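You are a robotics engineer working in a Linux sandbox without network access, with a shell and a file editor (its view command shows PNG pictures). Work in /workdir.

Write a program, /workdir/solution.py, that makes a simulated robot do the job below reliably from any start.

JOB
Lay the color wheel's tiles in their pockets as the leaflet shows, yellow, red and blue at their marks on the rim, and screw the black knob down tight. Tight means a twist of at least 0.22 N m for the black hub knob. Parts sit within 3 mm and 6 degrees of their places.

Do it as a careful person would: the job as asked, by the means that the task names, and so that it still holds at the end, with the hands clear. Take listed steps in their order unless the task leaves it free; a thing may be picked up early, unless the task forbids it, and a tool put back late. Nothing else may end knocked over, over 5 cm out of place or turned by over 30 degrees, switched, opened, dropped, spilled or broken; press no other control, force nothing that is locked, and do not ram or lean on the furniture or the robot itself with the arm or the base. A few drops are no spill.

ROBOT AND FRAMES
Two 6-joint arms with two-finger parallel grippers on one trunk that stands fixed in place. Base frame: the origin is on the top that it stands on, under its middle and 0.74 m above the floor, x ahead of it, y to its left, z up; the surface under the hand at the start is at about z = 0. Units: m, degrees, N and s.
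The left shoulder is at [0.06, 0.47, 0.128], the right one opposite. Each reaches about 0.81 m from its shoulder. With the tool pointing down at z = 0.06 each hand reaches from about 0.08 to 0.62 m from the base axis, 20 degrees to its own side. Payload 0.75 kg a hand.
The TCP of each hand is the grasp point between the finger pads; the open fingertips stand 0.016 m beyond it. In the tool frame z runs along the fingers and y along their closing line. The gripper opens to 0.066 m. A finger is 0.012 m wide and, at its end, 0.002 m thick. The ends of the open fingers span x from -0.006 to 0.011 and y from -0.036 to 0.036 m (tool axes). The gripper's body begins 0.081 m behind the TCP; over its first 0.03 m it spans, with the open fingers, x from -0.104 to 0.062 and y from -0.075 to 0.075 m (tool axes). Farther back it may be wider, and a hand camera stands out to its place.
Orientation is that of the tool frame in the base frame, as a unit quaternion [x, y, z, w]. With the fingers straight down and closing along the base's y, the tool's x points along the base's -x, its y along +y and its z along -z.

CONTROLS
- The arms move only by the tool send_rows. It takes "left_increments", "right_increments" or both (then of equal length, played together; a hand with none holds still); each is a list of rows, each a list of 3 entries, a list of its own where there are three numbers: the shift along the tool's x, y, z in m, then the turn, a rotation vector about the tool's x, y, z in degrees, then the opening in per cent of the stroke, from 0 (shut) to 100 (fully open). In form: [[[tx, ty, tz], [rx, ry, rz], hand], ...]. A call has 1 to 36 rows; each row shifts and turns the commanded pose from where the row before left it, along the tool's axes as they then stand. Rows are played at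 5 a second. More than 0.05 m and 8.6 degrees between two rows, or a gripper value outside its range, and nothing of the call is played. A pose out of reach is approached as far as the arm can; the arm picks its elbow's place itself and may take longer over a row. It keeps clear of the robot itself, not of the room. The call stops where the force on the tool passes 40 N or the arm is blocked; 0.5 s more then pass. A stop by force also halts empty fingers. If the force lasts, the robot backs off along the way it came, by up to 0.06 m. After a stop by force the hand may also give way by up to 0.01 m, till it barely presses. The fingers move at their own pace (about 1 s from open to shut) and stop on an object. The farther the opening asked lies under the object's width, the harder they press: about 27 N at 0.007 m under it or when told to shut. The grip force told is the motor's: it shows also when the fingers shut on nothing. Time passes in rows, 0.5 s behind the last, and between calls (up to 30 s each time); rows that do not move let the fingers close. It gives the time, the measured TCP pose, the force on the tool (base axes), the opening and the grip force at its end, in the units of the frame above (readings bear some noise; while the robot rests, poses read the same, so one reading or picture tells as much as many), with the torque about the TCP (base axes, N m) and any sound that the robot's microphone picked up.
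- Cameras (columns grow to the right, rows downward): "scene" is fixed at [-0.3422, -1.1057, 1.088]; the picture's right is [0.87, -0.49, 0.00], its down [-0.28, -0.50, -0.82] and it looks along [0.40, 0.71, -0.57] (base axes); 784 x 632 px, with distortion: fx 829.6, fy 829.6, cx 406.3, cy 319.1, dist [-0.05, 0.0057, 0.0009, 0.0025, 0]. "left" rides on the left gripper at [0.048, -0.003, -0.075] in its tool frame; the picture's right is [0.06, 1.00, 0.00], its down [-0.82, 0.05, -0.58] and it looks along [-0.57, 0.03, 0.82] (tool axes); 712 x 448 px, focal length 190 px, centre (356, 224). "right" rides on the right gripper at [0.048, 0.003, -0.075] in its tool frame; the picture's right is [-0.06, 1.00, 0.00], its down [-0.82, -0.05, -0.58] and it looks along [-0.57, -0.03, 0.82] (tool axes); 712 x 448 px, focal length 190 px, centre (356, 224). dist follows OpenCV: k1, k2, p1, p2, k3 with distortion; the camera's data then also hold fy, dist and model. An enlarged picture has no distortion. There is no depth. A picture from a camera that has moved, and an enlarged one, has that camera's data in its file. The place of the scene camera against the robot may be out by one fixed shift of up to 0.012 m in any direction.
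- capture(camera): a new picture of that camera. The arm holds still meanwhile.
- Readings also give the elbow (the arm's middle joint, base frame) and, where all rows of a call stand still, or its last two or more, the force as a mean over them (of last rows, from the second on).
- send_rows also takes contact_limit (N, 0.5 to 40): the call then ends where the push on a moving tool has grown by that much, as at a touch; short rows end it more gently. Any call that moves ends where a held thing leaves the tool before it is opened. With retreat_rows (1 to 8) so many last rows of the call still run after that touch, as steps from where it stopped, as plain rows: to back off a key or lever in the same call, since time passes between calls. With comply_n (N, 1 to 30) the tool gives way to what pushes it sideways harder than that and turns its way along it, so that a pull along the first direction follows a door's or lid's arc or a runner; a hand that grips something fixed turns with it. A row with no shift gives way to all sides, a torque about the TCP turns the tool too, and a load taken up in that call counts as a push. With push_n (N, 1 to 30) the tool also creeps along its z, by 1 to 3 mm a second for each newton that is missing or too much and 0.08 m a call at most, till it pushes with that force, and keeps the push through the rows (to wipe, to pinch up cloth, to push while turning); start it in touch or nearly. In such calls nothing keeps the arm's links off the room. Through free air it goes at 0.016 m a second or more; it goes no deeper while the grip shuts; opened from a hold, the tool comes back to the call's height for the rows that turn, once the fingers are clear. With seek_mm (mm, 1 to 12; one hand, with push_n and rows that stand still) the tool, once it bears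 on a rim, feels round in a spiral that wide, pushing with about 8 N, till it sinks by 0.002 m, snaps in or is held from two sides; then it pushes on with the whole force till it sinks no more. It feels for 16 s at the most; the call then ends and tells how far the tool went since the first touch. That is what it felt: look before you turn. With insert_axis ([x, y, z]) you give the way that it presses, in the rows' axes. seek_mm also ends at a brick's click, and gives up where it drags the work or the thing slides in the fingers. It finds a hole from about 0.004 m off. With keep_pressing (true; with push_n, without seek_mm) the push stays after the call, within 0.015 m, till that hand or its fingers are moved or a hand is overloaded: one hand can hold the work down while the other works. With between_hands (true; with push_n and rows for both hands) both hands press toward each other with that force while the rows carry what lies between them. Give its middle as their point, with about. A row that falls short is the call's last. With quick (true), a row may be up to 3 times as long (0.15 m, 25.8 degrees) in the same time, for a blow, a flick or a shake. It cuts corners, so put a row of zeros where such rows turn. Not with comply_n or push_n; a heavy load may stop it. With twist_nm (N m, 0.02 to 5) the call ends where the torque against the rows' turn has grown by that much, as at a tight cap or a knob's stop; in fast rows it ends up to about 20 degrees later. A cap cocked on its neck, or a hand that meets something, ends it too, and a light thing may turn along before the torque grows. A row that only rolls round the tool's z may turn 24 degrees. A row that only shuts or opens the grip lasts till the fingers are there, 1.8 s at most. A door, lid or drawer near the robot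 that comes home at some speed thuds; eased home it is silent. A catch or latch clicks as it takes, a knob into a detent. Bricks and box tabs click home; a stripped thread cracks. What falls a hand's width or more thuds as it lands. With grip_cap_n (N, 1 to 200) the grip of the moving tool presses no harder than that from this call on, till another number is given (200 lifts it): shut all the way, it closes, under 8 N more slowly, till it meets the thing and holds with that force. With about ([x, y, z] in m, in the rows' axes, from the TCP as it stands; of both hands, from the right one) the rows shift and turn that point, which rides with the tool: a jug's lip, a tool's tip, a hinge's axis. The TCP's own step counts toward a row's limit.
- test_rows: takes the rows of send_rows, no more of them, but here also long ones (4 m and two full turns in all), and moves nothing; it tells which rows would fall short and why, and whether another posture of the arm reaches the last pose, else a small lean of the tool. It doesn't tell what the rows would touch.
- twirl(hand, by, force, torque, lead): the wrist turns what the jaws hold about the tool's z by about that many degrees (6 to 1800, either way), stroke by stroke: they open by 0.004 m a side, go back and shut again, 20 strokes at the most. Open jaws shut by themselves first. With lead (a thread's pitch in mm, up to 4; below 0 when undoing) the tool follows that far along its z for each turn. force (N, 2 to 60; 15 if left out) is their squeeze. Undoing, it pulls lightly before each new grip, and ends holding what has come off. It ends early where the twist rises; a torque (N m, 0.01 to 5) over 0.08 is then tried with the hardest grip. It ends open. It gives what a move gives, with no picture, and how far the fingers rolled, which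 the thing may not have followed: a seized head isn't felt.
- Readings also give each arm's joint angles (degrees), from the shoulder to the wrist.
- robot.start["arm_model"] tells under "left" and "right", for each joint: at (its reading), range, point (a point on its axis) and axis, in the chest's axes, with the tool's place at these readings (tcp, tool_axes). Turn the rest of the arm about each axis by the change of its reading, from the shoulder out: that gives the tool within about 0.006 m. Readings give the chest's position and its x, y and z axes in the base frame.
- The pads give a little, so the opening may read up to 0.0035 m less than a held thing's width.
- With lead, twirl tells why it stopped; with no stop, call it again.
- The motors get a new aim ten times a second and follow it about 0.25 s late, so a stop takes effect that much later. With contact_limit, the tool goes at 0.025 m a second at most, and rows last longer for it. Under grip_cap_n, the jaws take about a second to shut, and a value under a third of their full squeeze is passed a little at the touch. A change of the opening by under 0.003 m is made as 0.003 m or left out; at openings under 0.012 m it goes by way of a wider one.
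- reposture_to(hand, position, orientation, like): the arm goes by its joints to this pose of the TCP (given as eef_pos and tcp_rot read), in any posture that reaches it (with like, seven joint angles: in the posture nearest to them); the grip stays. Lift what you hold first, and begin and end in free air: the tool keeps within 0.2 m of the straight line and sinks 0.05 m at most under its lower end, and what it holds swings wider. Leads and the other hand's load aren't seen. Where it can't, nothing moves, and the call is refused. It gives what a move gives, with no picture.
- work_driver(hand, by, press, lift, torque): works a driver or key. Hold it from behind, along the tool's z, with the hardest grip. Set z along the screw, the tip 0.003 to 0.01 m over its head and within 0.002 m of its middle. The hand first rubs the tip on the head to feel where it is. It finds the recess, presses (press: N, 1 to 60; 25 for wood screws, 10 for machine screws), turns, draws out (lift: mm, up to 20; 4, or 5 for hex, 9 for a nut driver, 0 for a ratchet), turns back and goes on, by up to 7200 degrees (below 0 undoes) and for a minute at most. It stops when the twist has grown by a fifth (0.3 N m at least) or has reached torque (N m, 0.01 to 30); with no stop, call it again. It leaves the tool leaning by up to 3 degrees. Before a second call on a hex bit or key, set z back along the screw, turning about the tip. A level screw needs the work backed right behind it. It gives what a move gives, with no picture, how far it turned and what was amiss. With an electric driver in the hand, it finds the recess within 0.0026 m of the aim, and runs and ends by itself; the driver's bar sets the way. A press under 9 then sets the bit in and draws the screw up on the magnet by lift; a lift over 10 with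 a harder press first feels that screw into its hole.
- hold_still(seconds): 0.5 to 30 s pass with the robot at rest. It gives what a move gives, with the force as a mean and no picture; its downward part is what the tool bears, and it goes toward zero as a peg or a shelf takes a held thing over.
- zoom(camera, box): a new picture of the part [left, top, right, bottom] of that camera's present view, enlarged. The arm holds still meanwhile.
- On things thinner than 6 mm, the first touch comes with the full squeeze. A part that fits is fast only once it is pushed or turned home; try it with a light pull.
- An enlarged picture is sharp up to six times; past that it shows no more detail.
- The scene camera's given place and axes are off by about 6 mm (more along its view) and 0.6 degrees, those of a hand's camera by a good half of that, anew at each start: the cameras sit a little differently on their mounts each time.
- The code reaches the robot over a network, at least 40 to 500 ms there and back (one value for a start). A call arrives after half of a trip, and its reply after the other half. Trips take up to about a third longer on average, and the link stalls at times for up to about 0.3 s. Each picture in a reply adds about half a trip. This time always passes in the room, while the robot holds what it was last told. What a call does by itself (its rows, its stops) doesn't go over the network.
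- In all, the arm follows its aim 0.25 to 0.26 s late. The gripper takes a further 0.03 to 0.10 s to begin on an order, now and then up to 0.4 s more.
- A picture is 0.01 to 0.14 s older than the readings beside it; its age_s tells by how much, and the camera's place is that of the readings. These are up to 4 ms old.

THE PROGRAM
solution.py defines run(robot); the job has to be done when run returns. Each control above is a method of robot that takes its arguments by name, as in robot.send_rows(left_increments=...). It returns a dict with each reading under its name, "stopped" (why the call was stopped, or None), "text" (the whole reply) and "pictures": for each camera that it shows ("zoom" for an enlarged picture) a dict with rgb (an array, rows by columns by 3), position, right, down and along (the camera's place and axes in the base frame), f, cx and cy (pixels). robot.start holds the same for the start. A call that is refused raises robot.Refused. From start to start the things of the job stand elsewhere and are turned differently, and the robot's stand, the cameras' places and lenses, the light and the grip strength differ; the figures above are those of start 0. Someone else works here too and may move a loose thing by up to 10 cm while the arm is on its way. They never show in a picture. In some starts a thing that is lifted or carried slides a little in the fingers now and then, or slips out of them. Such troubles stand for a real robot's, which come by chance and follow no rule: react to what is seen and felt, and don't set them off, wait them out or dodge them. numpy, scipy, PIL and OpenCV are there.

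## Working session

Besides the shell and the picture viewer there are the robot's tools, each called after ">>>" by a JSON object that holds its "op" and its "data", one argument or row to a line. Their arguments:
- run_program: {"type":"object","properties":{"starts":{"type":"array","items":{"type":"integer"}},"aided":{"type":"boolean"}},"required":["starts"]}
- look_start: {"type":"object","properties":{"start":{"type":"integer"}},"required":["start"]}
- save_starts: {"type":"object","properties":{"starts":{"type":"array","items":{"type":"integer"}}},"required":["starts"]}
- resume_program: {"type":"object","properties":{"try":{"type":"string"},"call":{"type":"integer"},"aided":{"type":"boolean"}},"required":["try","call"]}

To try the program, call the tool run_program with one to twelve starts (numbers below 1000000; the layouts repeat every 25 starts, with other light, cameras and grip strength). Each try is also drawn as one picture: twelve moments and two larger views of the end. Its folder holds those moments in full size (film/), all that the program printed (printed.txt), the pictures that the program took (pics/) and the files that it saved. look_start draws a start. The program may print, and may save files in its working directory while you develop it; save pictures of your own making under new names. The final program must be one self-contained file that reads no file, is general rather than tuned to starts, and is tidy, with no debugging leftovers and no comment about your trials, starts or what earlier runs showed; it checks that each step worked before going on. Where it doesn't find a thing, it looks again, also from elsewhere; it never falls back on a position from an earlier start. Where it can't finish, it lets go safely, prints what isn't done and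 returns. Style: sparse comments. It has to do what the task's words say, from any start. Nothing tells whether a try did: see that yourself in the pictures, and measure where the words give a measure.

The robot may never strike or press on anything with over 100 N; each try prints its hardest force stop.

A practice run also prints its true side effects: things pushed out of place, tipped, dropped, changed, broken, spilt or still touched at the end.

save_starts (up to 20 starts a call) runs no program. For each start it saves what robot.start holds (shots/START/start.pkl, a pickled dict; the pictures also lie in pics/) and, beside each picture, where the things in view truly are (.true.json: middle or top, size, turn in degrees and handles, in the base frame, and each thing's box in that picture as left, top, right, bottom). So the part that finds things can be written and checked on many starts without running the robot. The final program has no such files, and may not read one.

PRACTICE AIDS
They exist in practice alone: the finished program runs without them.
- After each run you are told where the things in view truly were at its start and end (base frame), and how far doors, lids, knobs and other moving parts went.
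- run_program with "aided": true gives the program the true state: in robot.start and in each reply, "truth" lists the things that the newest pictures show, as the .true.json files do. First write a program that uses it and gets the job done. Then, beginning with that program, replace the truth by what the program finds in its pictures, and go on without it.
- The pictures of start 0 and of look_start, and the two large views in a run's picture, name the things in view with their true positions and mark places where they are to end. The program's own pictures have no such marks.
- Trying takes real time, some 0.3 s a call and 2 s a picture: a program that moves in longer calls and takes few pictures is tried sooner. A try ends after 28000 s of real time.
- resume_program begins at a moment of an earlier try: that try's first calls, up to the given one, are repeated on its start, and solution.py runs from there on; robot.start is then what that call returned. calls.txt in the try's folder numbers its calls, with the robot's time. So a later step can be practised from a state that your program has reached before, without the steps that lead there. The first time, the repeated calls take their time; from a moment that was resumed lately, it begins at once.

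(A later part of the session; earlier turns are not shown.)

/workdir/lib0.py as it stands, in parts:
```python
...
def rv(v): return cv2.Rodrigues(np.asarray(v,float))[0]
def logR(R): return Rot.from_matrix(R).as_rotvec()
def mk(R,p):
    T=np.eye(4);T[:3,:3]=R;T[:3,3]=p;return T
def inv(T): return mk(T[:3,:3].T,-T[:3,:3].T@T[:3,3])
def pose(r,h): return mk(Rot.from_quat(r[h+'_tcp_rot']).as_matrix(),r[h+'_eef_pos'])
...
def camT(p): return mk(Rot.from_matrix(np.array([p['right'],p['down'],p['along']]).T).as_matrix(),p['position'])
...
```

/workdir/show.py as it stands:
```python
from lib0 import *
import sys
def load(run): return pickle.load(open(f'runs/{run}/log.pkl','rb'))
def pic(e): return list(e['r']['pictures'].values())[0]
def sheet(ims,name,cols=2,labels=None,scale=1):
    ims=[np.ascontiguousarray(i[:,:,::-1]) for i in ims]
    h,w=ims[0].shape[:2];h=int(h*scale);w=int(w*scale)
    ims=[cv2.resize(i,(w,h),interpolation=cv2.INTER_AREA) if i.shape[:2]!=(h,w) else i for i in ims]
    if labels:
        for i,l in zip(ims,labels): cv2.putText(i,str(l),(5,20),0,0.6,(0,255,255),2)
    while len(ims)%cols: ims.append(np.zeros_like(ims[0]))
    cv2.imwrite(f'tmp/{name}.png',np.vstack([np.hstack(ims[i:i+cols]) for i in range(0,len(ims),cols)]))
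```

View /workdir/tmp/a.png

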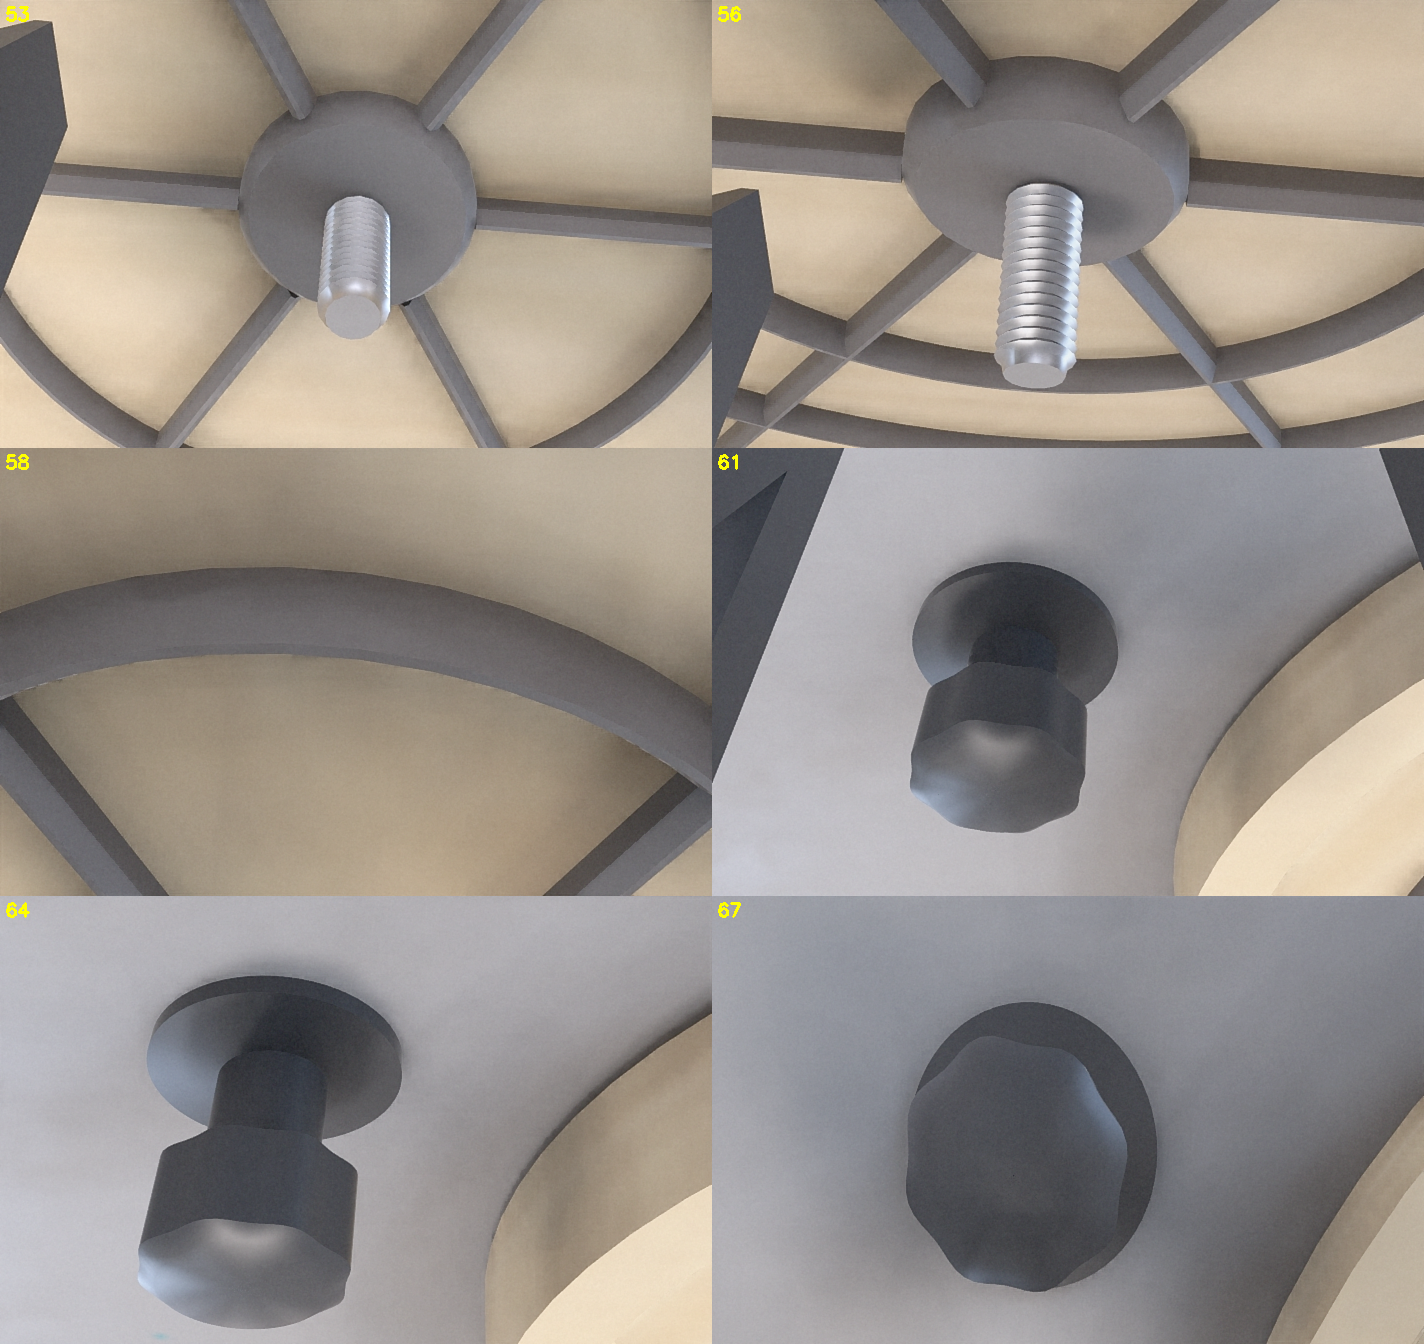

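View /workdir/tmp/b.png

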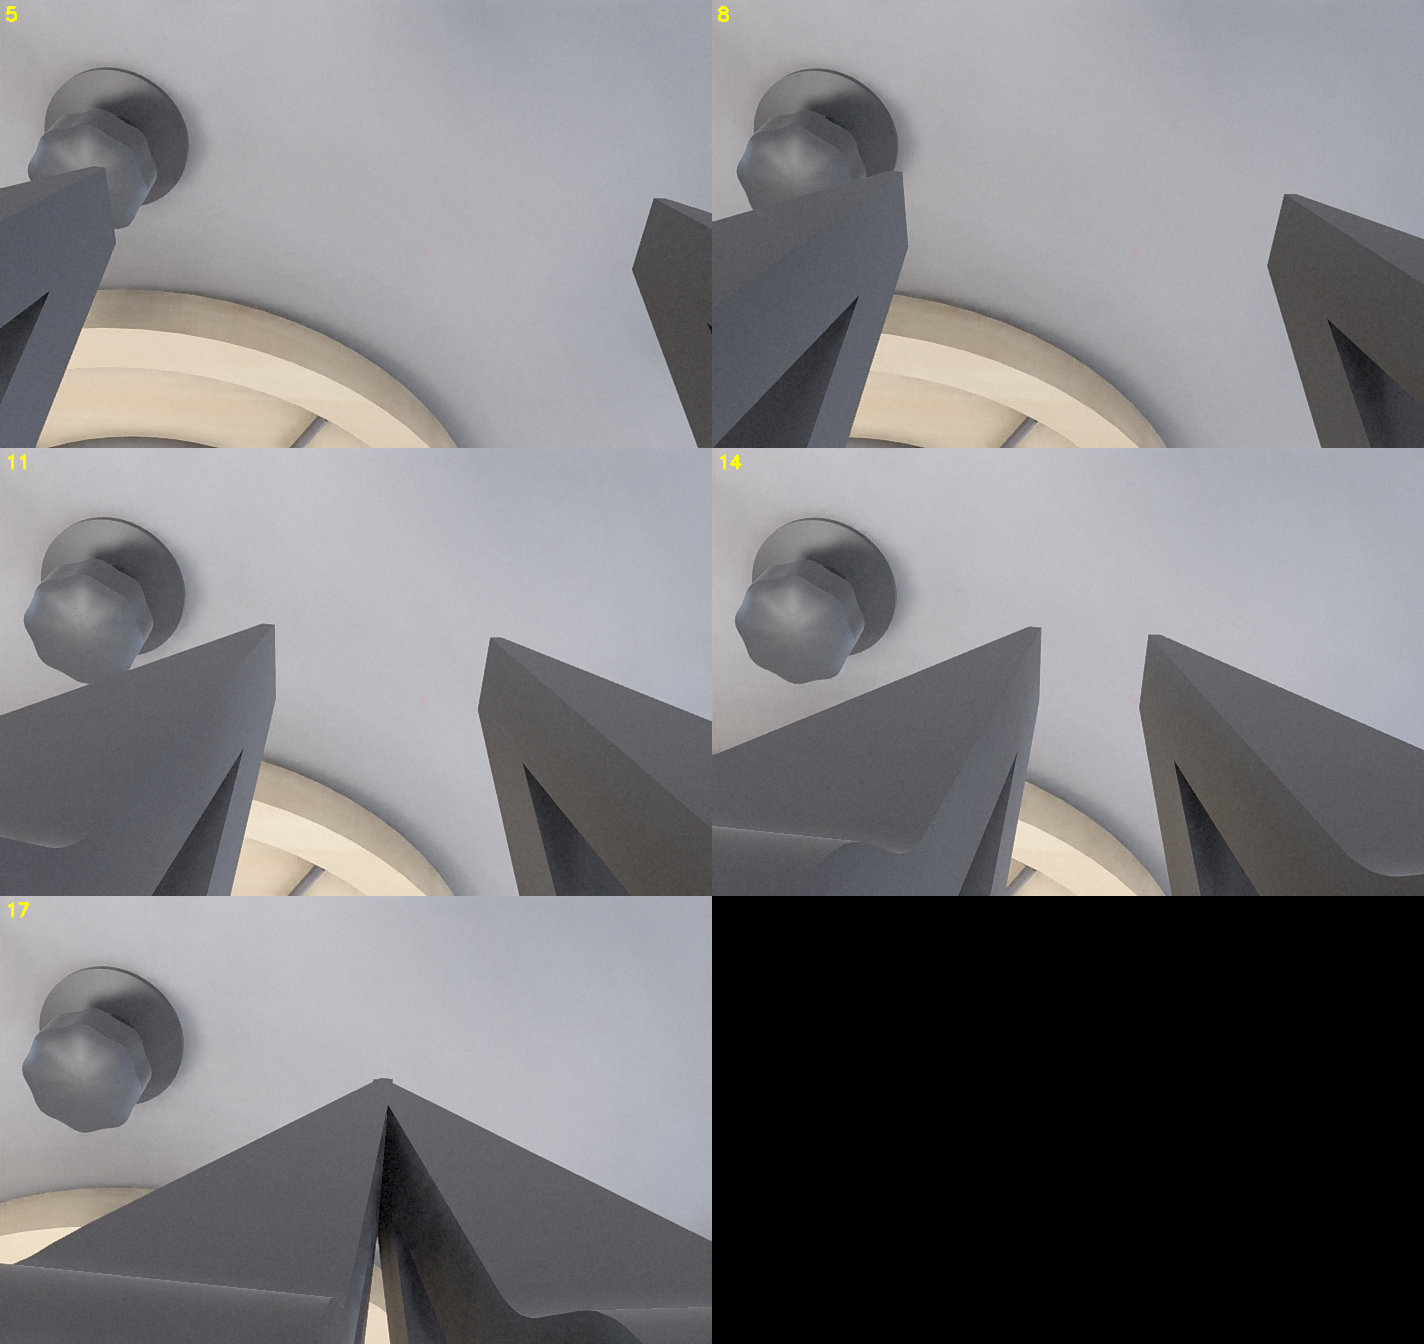

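View /workdir/tmp/c.png

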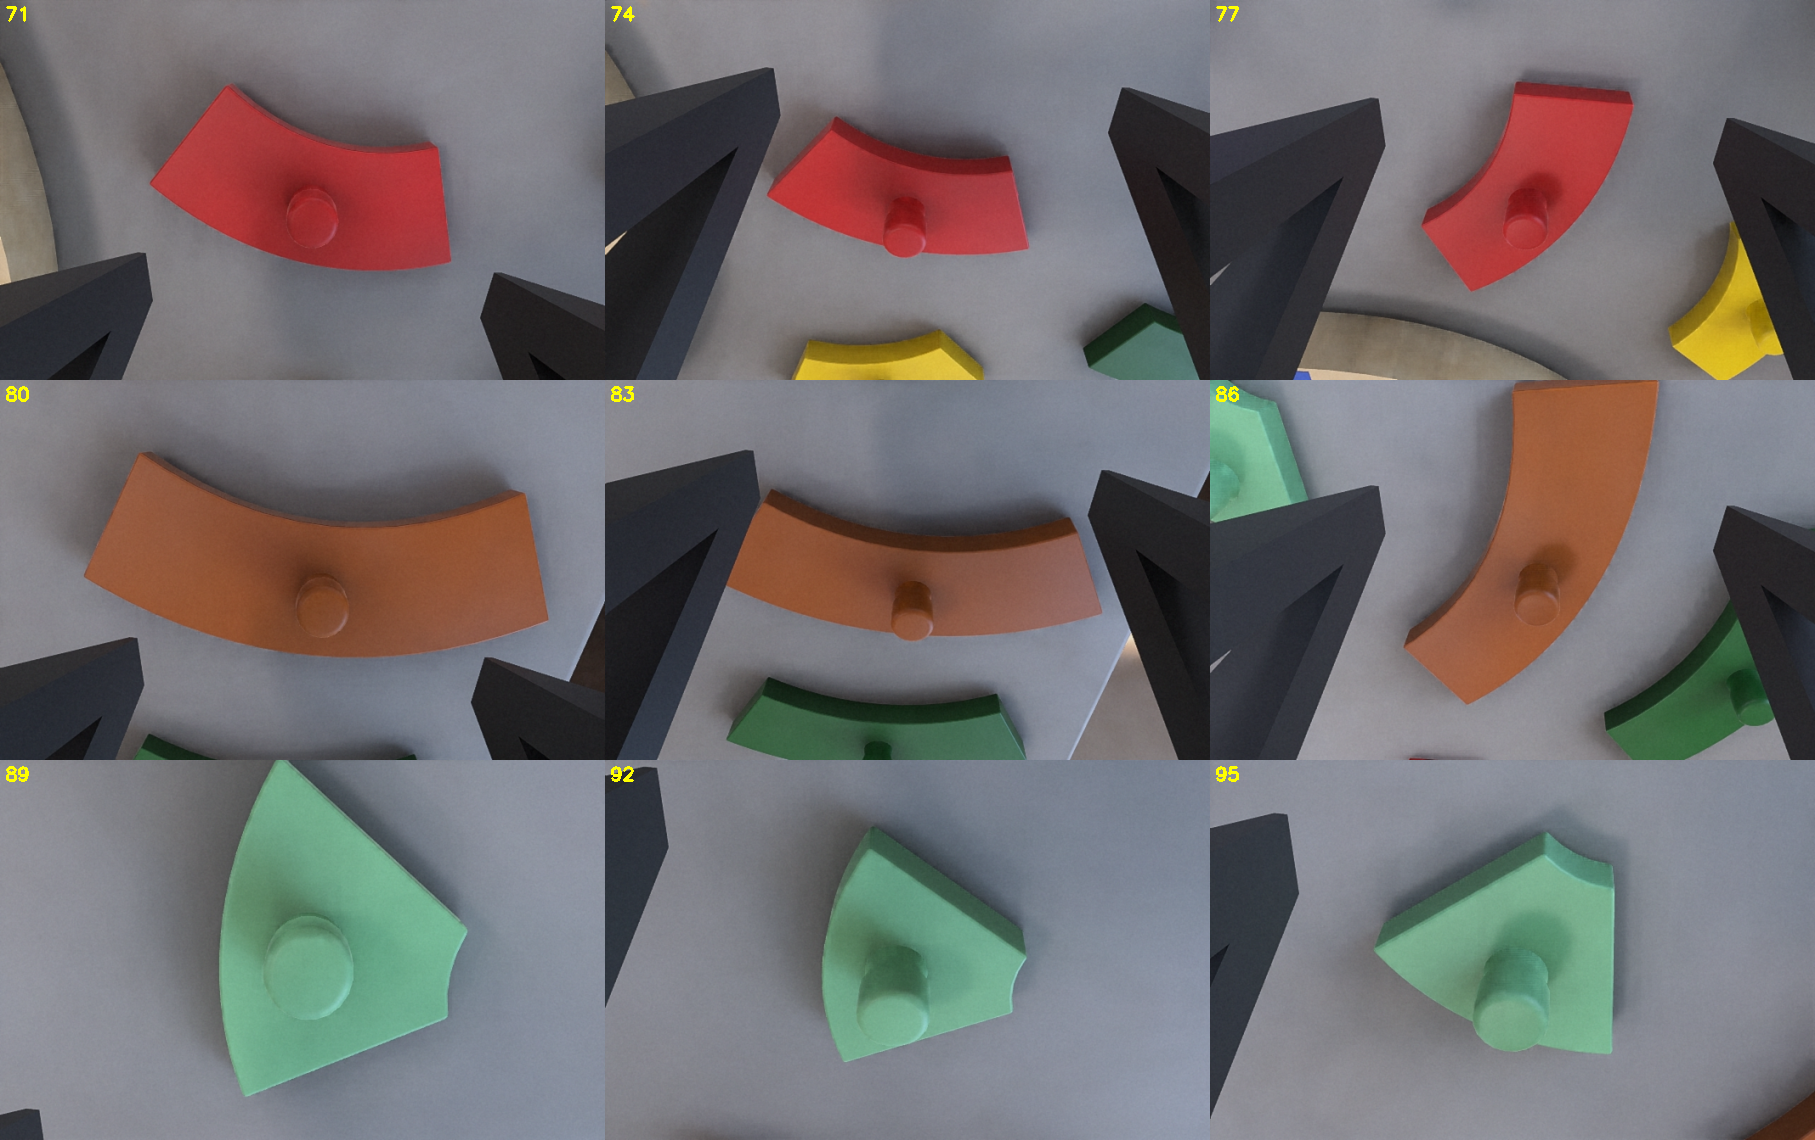

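```bash
cd /workdir; cat > geo.py <<'E'
from show import *
from scipy.optimize import least_squares
def proj(p,X):
    return np.array([p['cx'],p['cy']])+p['f']*X[...,:2]/X[...,2:]
def ap(T,X): return X@T[:3,:3].T+T[:3,3]
def ex(x): return mk(rv(x[3:6]),x[:3])
def arc(r,a0,a1,n,sign):
    a=np.radians(np.linspace(a0,a1,n));u=np.c_[np.cos(a),np.sin(a)];return r*u,sign*u
def sil(xy,nrm,prof,cam):
    prof=np.array(prof);d=((cam[:2]-xy)*nrm).sum(1)
    k=np.argmax((prof[None,:,0]-d[:,None])/(cam[2]-prof[None,:,1]),1)
    return np.c_[xy+nrm*prof[k,:1],prof[k,1]]
def search(F,u,n,L,step=0.5):
    s=np.arange(-L-1,L+1.01,step)
    P=(u[:,None]+s[None,:,None]*n[:,None]-0.5).astype(np.float32)
    v=cv2.remap(F,P[...,0],P[...,1],cv2.INTER_LINEAR,borderMode=cv2.BORDER_REPLICATE)
    g=v[:,:-2]-v[:,2:];g=cv2.GaussianBlur(g,(5,1),1.0);s=s[1:-1]
    k=np.argmax((g*np.exp(-.5*(s/L)**2))[:,1:-1],1)+1;i=np.arange(len(u))
    a,b,c=g[i,k-1],g[i,k],g[i,k+1]
    return s[k]+step*np.clip(.5*(a-c)/np.minimum(a-2*b+c,-1e-6),-1,1),b
def board_model(G,cam):
    out=[]
    rib=[(G['w'],G['hf']),(G['w'],G['h1']),(G['w2'],G['h2'])]
    for k in range(6):
        for r in (G['r1'],G['r2']):
            m=10 if r<.07 else 6
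            for sg in(1,-1):
                xy,n=arc(r,60*k-30+m,60*k+30-m,8,sg);out.append((xy,n,rib,'dark'))
        a=np.radians(60*k+30);e=np.array([np.cos(a),np.sin(a)]);t=np.array([-e[1],e[0]])
        rr=np.r_[np.linspace(.023,.043,4),np.linspace(.059,.078,4),np.linspace(.094,.112,4)]
        for sg in(1,-1): out.append((rr[:,None]*e,np.tile(sg*t,(12,1)),rib,'dark'))
        xy,n=arc(G['rh'],60*k-12,60*k+12,3,1);out.append((xy,n,[(0,G['hf']),(0,G['hh1']),(-G['ch'],G['hh'])],'dark'))
    xy,n=arc(.137,0,358,180,1);out.append((xy,n,[(0,0),(0,G['H'])],'wood'))
    out.append((xy,n,[(0,G['H'])],'bright'))
    xy,n=arc(G['rin'],0,358,180,-1);out.append((xy,n,[(0,G['H'])],'bright'))
    X=np.vstack([sil(a,b,c,cam) for a,b,c,_ in out]);N=np.vstack([o[1] for o in out]);K=np.concatenate([[o[3]]*len(o[0]) for o in out])
    return X,np.c_[N,0*N[:,0]],K
def feats(p):
    im=p['rgb'].astype(np.float32);l=im.mean(2)
    fm=cv2.morphologyEx((im.max(2)<62).astype(np.uint8),cv2.MORPH_OPEN,np.ones((9,9),np.uint8))
    return dict(dark=-l/100,bright=l/100,wood=(im[...,0]-im[...,2])/(l+20)*2,mask=cv2.dilate(fm,np.ones((13,13),np.uint8))>0)
def normals(p,T,X,N):
    C=ap(T,X);u=proj(p,C)
    t=proj(p,ap(T,X+1e-4*np.cross([0,0,1],N)))-u;o=proj(p,ap(T,X+1e-4*N))-u
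    n=np.c_[-t[:,1],t[:,0]];n/=np.linalg.norm(n,axis=1)[:,None]+1e-12;n*=np.sign((n*o).sum(1))[:,None]
    return C,u,n
def match(p,F,T,X,N,K,L):
    C,u,n=normals(p,T,X,N);H,W=p['rgb'].shape[:2]
    ok=(C[:,2]>.02)&(u[:,0]>4)&(u[:,0]<W-4)&(u[:,1]>4)&(u[:,1]<H-4)
    ok[ok]&=~F['mask'][u[ok,1].astype(int),u[ok,0].astype(int)]
    off=np.zeros(len(X));g=off.copy()
    for k in set(K):
        m=ok&(K==k)
        if m.any(): off[m],g[m]=search(F[k],u[m],n[m],L)
    ok&=g>.04
    return u+off[:,None]*n,n,ok,off
def fit(p,F,T,model,Ls):
    for L in Ls:
        X,N,K=model(inv(T)[:3,3]);tg,n,ok,off=match(p,F,T,X,N,K,L)
        f=lambda x:((proj(p,ap(T@ex(x),X[ok]))-tg[ok])*n[ok]).sum(1)
        s=least_squares(f,np.zeros(6),loss='cauchy',f_scale=max(.4,L/5),x_scale=[.001]*3+[.01]*3,max_nfev=8);T=T@ex(s.x)
    return T,(np.abs(s.fun)<1).sum()/max(ok.sum(),1),ok.sum()
def draw(p,T,X,z=1):
    im=cv2.resize(p['rgb'],None,fx=z,fy=z,interpolation=cv2.INTER_CUBIC);C=ap(T,X)
    for u in proj(p,C[C[:,2]>.01])*z-.5:
        if np.abs(u).max()<5000: cv2.circle(im,(int(u[0]*16),int(u[1]*16)),16,(0,255,0),-1,cv2.LINE_AA,4)
    return im
G0=dict(w=.0015,w2=.0004,hf=.012,h1=.016,h2=.018,r1=.051,r2=.086,rh=.014,hh1=.018,hh=.02,ch=.001,H=.02,rin=.12)
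E
cat > ana3.py <<'E'
from geo import *
st,log=load('008_start7')
B=mk(np.eye(3),[.38,.145,0]);ims=[];res={}
rng=np.random.default_rng(0)
for i,e in enumerate(log):
    if e['tag']!='board':continue
    p=pic(e);F=feats(p);best=None
    for k in range(12):
        x=rng.normal(size=6)*[.004,.004,.004,.03,.03,.03]*(k>0)
        Tt=pose(e['r'],'left');T0=inv(Tt@ex(x)@inv(Tt)@camT(p))@B
        T,q,n=fit(p,F,T0,lambda c:board_model(G0,c),[16,12,8,6,4,3,2])
        if best is None or q*n>best[1]*best[2]:best=T,q,n
    T=best[0];res[i]=T
    E=inv(Tt)@B@inv(T)@inv(camT(p))@Tt
    print(i,best[1:],E[:3,3]*1000,np.degrees(logR(E[:3,:3])))
    ims.append(draw(p,T,board_model(G0,inv(T)[:3,3])[0]))
sheet(ims,'a',3,scale=.9);pickle.dump(res,open('tmp/res.pkl','wb'))
E
python3 ana3.py
```

```text
Traceback (most recent call last):
  File "/workdir/ana3.py", line 10, in <module>
    Tt=pose(e['r'],'left');T0=inv(Tt@ex(x)@inv(Tt)@camT(p))@B
  File "/workdir/lib0.py", line 9, in pose
    def pose(r,h): return mk(Rot.from_quat(r[h+'_tcp_rot']).as_matrix(),r[h+'_eef_pos'])
                                           ~^^^^^^^^^^^^^^
KeyError: 'left_tcp_rot'
```

View /workdir/tmp/a.png

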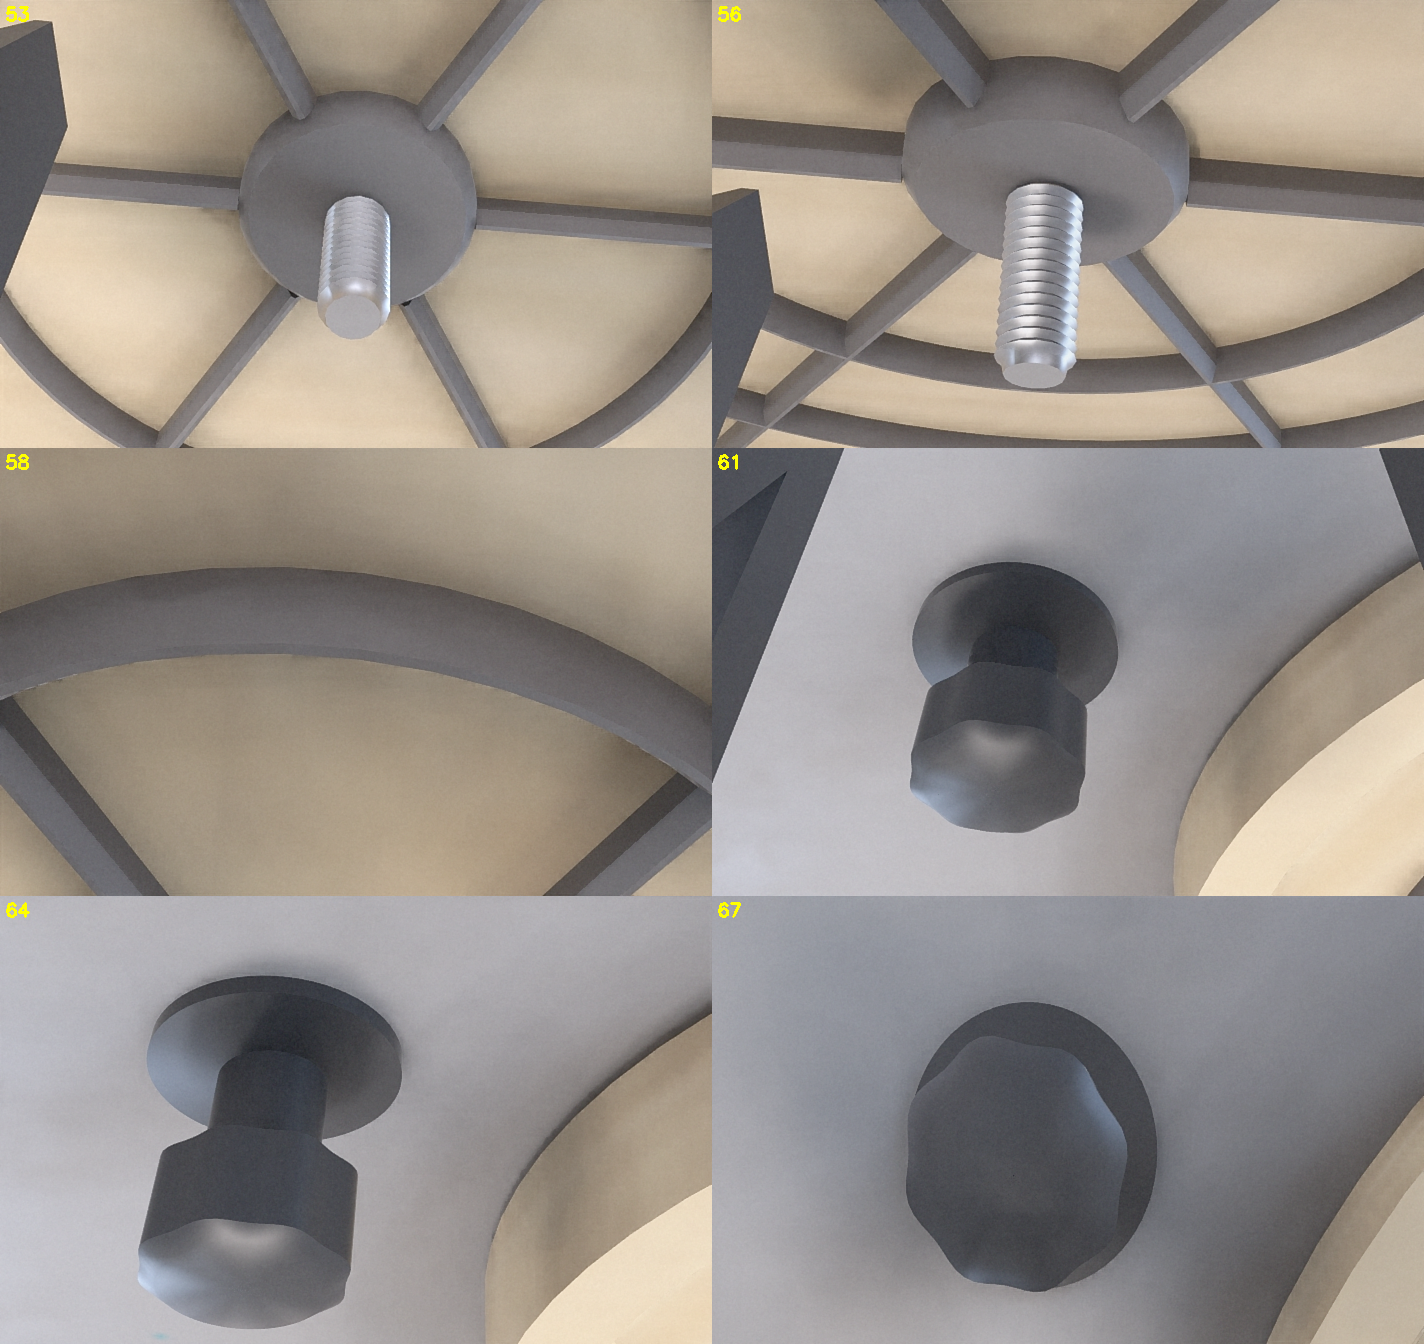

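```bash
cd /workdir; sed -i "s/Tt=pose(e\['r'\],'left')/Tt=pose(log[i-1]['r'],'left')/" ana3.py; python3 ana3.py
```

```text
20 (np.float64(0.7253668763102725), np.int64(477)) [-3.8907 -2.9375 11.8352] [-1.7208  0.2055 -2.7639]
23 (np.float64(0.6972222222222222), np.int64(360)) [-2.3544 -2.1002 11.0751] [-1.2194  0.4274 -2.8151]
26 (np.float64(0.678391959798995), np.int64(398)) [-1.8338 -1.053  11.0967] [-0.2733  0.7503 -2.7521]
29 (np.float64(0.6404199475065617), np.int64(381)) [-1.6662 -0.8966 11.3568] [ 0.2091  0.7864 -3.1721]
32 (np.float64(0.6126373626373627), np.int64(364)) [-1.1491 -1.3766 11.9779] [ 0.3855  0.1773 -2.8515]
35 (np.float64(0.6134185303514377), np.int64(313)) [ 0.4973 -1.7781 10.5132] [ 0.9149 -0.5708 -3.2781]
38 (np.float64(0.7109144542772862), np.int64(339)) [ 0.9058 -3.0085 10.3974] [ 1.0964 -1.2462 -2.7419]
41 (np.float64(0.7507507507507507), np.int64(666)) [-2.5882 -0.8525 12.4114] [ 0.544   1.4328 -2.4282]
44 (np.float64(0.9022842639593909), np.int64(788)) [-3.561  -0.5373 13.7583] [ 0.5655  1.4397 -2.0817]
47 (np.float64(0.7541528239202658), np.int64(602)) [-1.7211 -1.0561 12.0909] [ 0.5661  1.1028 -2.7829]
50 (np.float64(0.740608228980322), np.int64(559)) [-2.0761 -0.4777 11.543 ] [ 0.5312  1.3971 -2.6193]
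```

View /workdir/tmp/a.png

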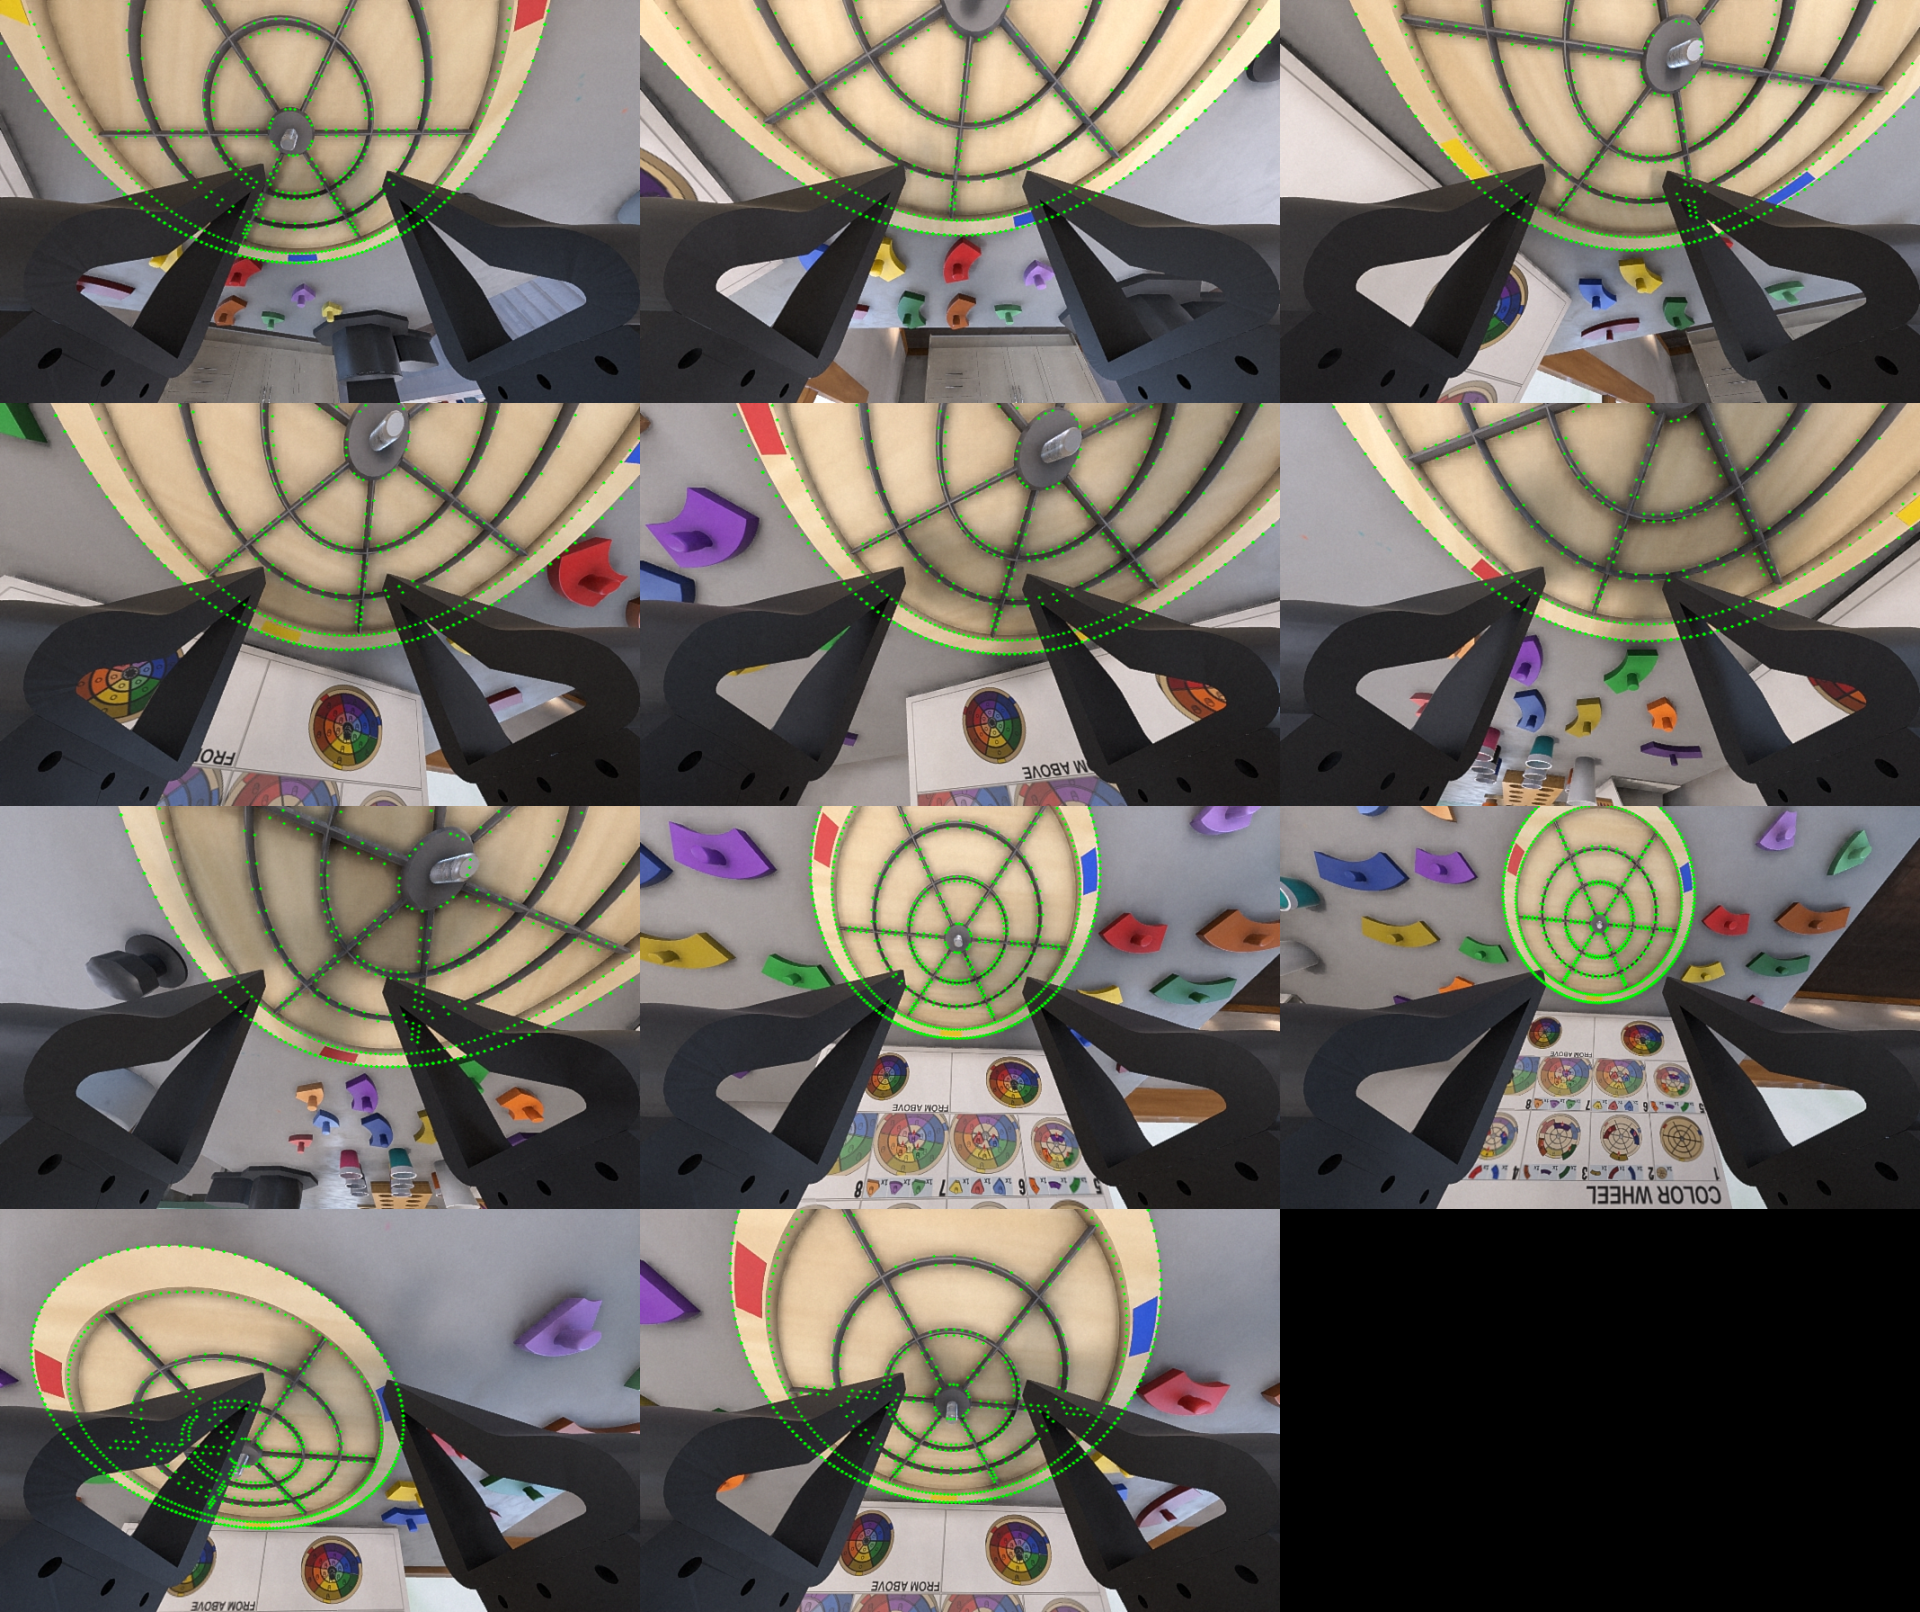

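```bash
cd /workdir; cat > ana4.py <<'E'
from geo import *
from scipy.sparse import lil_matrix
st,log=load('008_start7');res=pickle.load(open('tmp/res.pkl','rb'))
V=[]
for i,T in res.items():
    for j in (i,i+1): V.append([pic(log[j]),feats(pic(log[j])),T.copy(),j])
G=dict(G0);keys=list(G)
for L in (4,4,3,3,2,2):
    M=[]
    for p,F,T,j in V:
        X,N,K=board_model(G,inv(T)[:3,3]);M.append(match(p,F,T,X,N,K,L*p['f']/190*.75))
    def f(x):
        g={k:G[k]+x[i] for i,k in enumerate(keys)};r=[]
        for v,((p,F,T,j),(tg,n,ok,_)) in enumerate(zip(V,M)):
            T=T@ex(x[len(keys)+6*v:][:6]);X=board_model(g,inv(T)[:3,3])[0]
            r.append(((proj(p,ap(T,X[ok]))-tg[ok])*n[ok]).sum(1))
        return np.concatenate(r+[x[:len(keys)]*300])
    S=lil_matrix((sum(m[2].sum() for m in M)+len(keys),len(keys)+6*len(V)));S[:,:len(keys)]=1;a=0
    for v,m in enumerate(M): S[a:a+m[2].sum(),len(keys)+6*v:len(keys)+6*v+6]=1;a+=m[2].sum()
    x=np.zeros(S.shape[1])
    from scipy.optimize._numdiff import approx_derivative
    for it in range(3):
        r=f(x);J=approx_derivative(f,x,method='2-point',abs_step=1e-6,sparsity=S).toarray();w=1/(1+(r/.5)**2)
        x-=np.linalg.solve(J.T@(J*w[:,None]),J.T@(w*r))
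    G={k:G[k]+x[i] for i,k in enumerate(keys)}
    for v in range(len(V)): V[v][2]=V[v][2]@ex(x[len(keys)+6*v:][:6])
    print({k:round(float(v)*1000,2) for k,v in G.items()},np.median(np.abs(r)))
B=mk(np.eye(3),[.38,.145,0])
for p,F,T,j in V:
    k=j-1 if log[j]['tag']=='board' else j-2;Tt=pose(log[k]['r'],'left')
    E=B@inv(T)@inv(camT(p))@Tt
    print(j,log[k]['r']['left_joint angles'],(E-Tt)[:3,3]*1000,np.degrees(logR(E[:3,:3]@Tt[:3,:3].T)))
pickle.dump((G,[(v[2],v[3]) for v in V]),open('tmp/G.pkl','wb'))
sheet([draw(p,T,board_model(G,inv(T)[:3,3])[0],2) for p,F,T,j in (V[1],V[-1])],'a',1)
E
time python3 ana4.py
```

```text
{'w': 1.52, 'w2': 0.13, 'hf': 13.19, 'h1': 15.76, 'h2': 18.45, 'r1': 51.58, 'r2': 86.0, 'rh': 14.73, 'hh1': 17.07, 'hh': 19.45, 'ch': 1.29, 'H': 19.87, 'rin': 121.34} 0.42133361555832244
{'w': 1.52, 'w2': 0.15, 'hf': 13.38, 'h1': 15.74, 'h2': 18.31, 'r1': 51.85, 'r2': 85.88, 'rh': 14.98, 'hh1': 16.63, 'hh': 18.93, 'ch': 1.17, 'H': 19.5, 'rin': 121.63} 0.2638562632270551
{'w': 1.52, 'w2': 0.16, 'hf': 13.28, 'h1': 15.9, 'h2': 18.18, 'r1': 51.9, 'r2': 85.86, 'rh': 14.95, 'hh1': 16.79, 'hh': 18.64, 'ch': 0.98, 'H': 19.34, 'rin': 121.67} 0.20460698966553093
{'w': 1.52, 'w2': 0.21, 'hf': 13.31, 'h1': 16.02, 'h2': 18.14, 'r1': 51.9, 'r2': 85.84, 'rh': 14.95, 'hh1': 16.87, 'hh': 19.31, 'ch': 1.81, 'H': 19.32, 'rin': 121.69} 0.18732993277769122
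{'w': 1.52, 'w2': 0.29, 'hf': 13.3, 'h1': 16.05, 'h2': 18.05, 'r1': 51.9, 'r2': 85.84, 'rh': 14.94, 'hh1': 16.81, 'hh': 19.48, 'ch': 1.91, 'H': 19.28, 'rin': 121.69} 0.16434137482627437
{'w': 1.51, 'w2': 0.3, 'hf': 13.29, 'h1': 16.06, 'h2': 18.03, 'r1': 51.9, 'r2': 85.84, 'rh': 14.94, 'hh1': 16.83, 'hh': 19.51, 'ch': 1.96, 'H': 19.26, 'rin': 121.69} 0.15955111975413536
20 [47.5, 21.2, 0.0, 91.3, 0.1, 68.8, 161.5] [  0.6225   5.2547 -11.8438] [-0.7995  1.1532  2.754 ]
21 [47.5, 21.2, 0.0, 91.3, 0.1, 68.8, 161.5] [  0.6832   5.2898 -11.8357] [-0.7689  1.1888  2.7545]
23 [38.3, 17.0, 0.0, 100.8, -0.1, 63.8, 128.5] [  1.6283   4.1275 -12.1528] [-0.8582  1.089   2.8288]
24 [38.3, 17.0, 0.0, 100.8, -0.1, 63.8, 128.5] [  1.4928   4.09   -11.0868] [-1.9019  0.9085  3.0194]
26 [37.8, 28.3, 0.0, 82.0, 0.0, 70.9, 97.9] [  2.9117   2.5468 -12.1758] [-0.8176  1.1806  2.694 ]
27 [37.8, 28.3, 0.0, 82.0, 0.0, 70.9, 97.9] [  1.7969   1.4865 -10.7027] [-0.2778  0.2562  2.597 ]
29 [39.4, 34.5, 0.0, 71.3, 0.2, 75.6, 60.1] [  2.552    0.2482 -11.9271] [-0.6281  1.1172  2.5928]
30 [39.4, 34.5, 0.0, 71.3, 0.2, 75.6, 60.1] [  2.5401   0.3197 -11.9237] [-0.6133  1.108   2.6086]
32 [47.0, 40.0, 0.0, 61.5, 0.1, 80.1, 17.7] [  0.6759  -1.4372 -11.408 ] [-0.447   1.0689  2.5471]
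33 [47.0, 40.0, 0.0, 61.5, 0.1, 80.1, 17.7] [  0.6052  -1.4549 -11.3685] [-0.5015  1.0057  2.5447]
35 [52.3, 40.1, 0.0, 63.0, 0.1, 79.1, -26.9] [ -2.204   -0.3663 -11.2086] [-0.3844  0.9056  2.6186]
36 [52.3, 40.1, 0.0, 63.0, 0.1, 79.1, -26.9] [ -2.3289  -0.2635 -10.9766] [-0.6178  0.7862  2.5689]
38 [54.6, 25.3, 0.0, 88.2, -0.1, 68.8, -54.9] [ -3.7445   1.1039 -11.2623] [-0.4721  0.8905  2.6886]
39 [54.6, 25.3, 0.0, 88.2, -0.1, 68.8, -54.9] [ -3.8112   0.9222 -11.3486] [-0.365   0.8114  2.7464]
41 [44.8, 22.7, 0.0, 74.8, -0.1, 84.8, 43.8] [  1.8932  -0.2832 -12.0089] [-0.5481  1.1647  2.4776]
42 [44.8, 22.7, 0.0, 74.8, -0.1, 84.8, 43.8] [  1.6819  -0.4404 -11.9619] [-0.4997  1.1117  2.4923]
44 [44.8, 22.7, 0.0, 56.5, -0.1, 102.1, 43.9] [  2.3312   0.0545 -12.09  ] [-0.6387  1.1692  2.093 ]
45 [44.8, 22.7, 0.0, 56.5, -0.1, 102.1, 43.9] [  1.9653  -0.105  -12.101 ] [-0.5761  1.1121  2.1137]
47 [47.8, 9.1, 0.0, 111.8, -0.1, 60.8, 47.5] [  1.6778  -0.8168 -12.222 ] [-0.3926  1.0885  2.9142]
48 [47.8, 9.1, 0.0, 111.8, -0.1, 60.8, 47.5] [  1.978   -0.776  -11.9904] [-0.2005  1.7508  2.9792]
50 [47.6, 21.1, 0.0, 92.4, -0.1, 67.8, 47.2] [  1.8268  -0.4862 -12.0144] [-0.4395  1.1458  2.7502]
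51 [47.6, 21.1, 0.0, 92.4, -0.1, 67.8, 47.2] [  1.9303  -0.6427 -12.0252] [-0.422   1.1102  2.7494]
real	0m16.497s
user	0m18.234s
sys	0m0.240s
```

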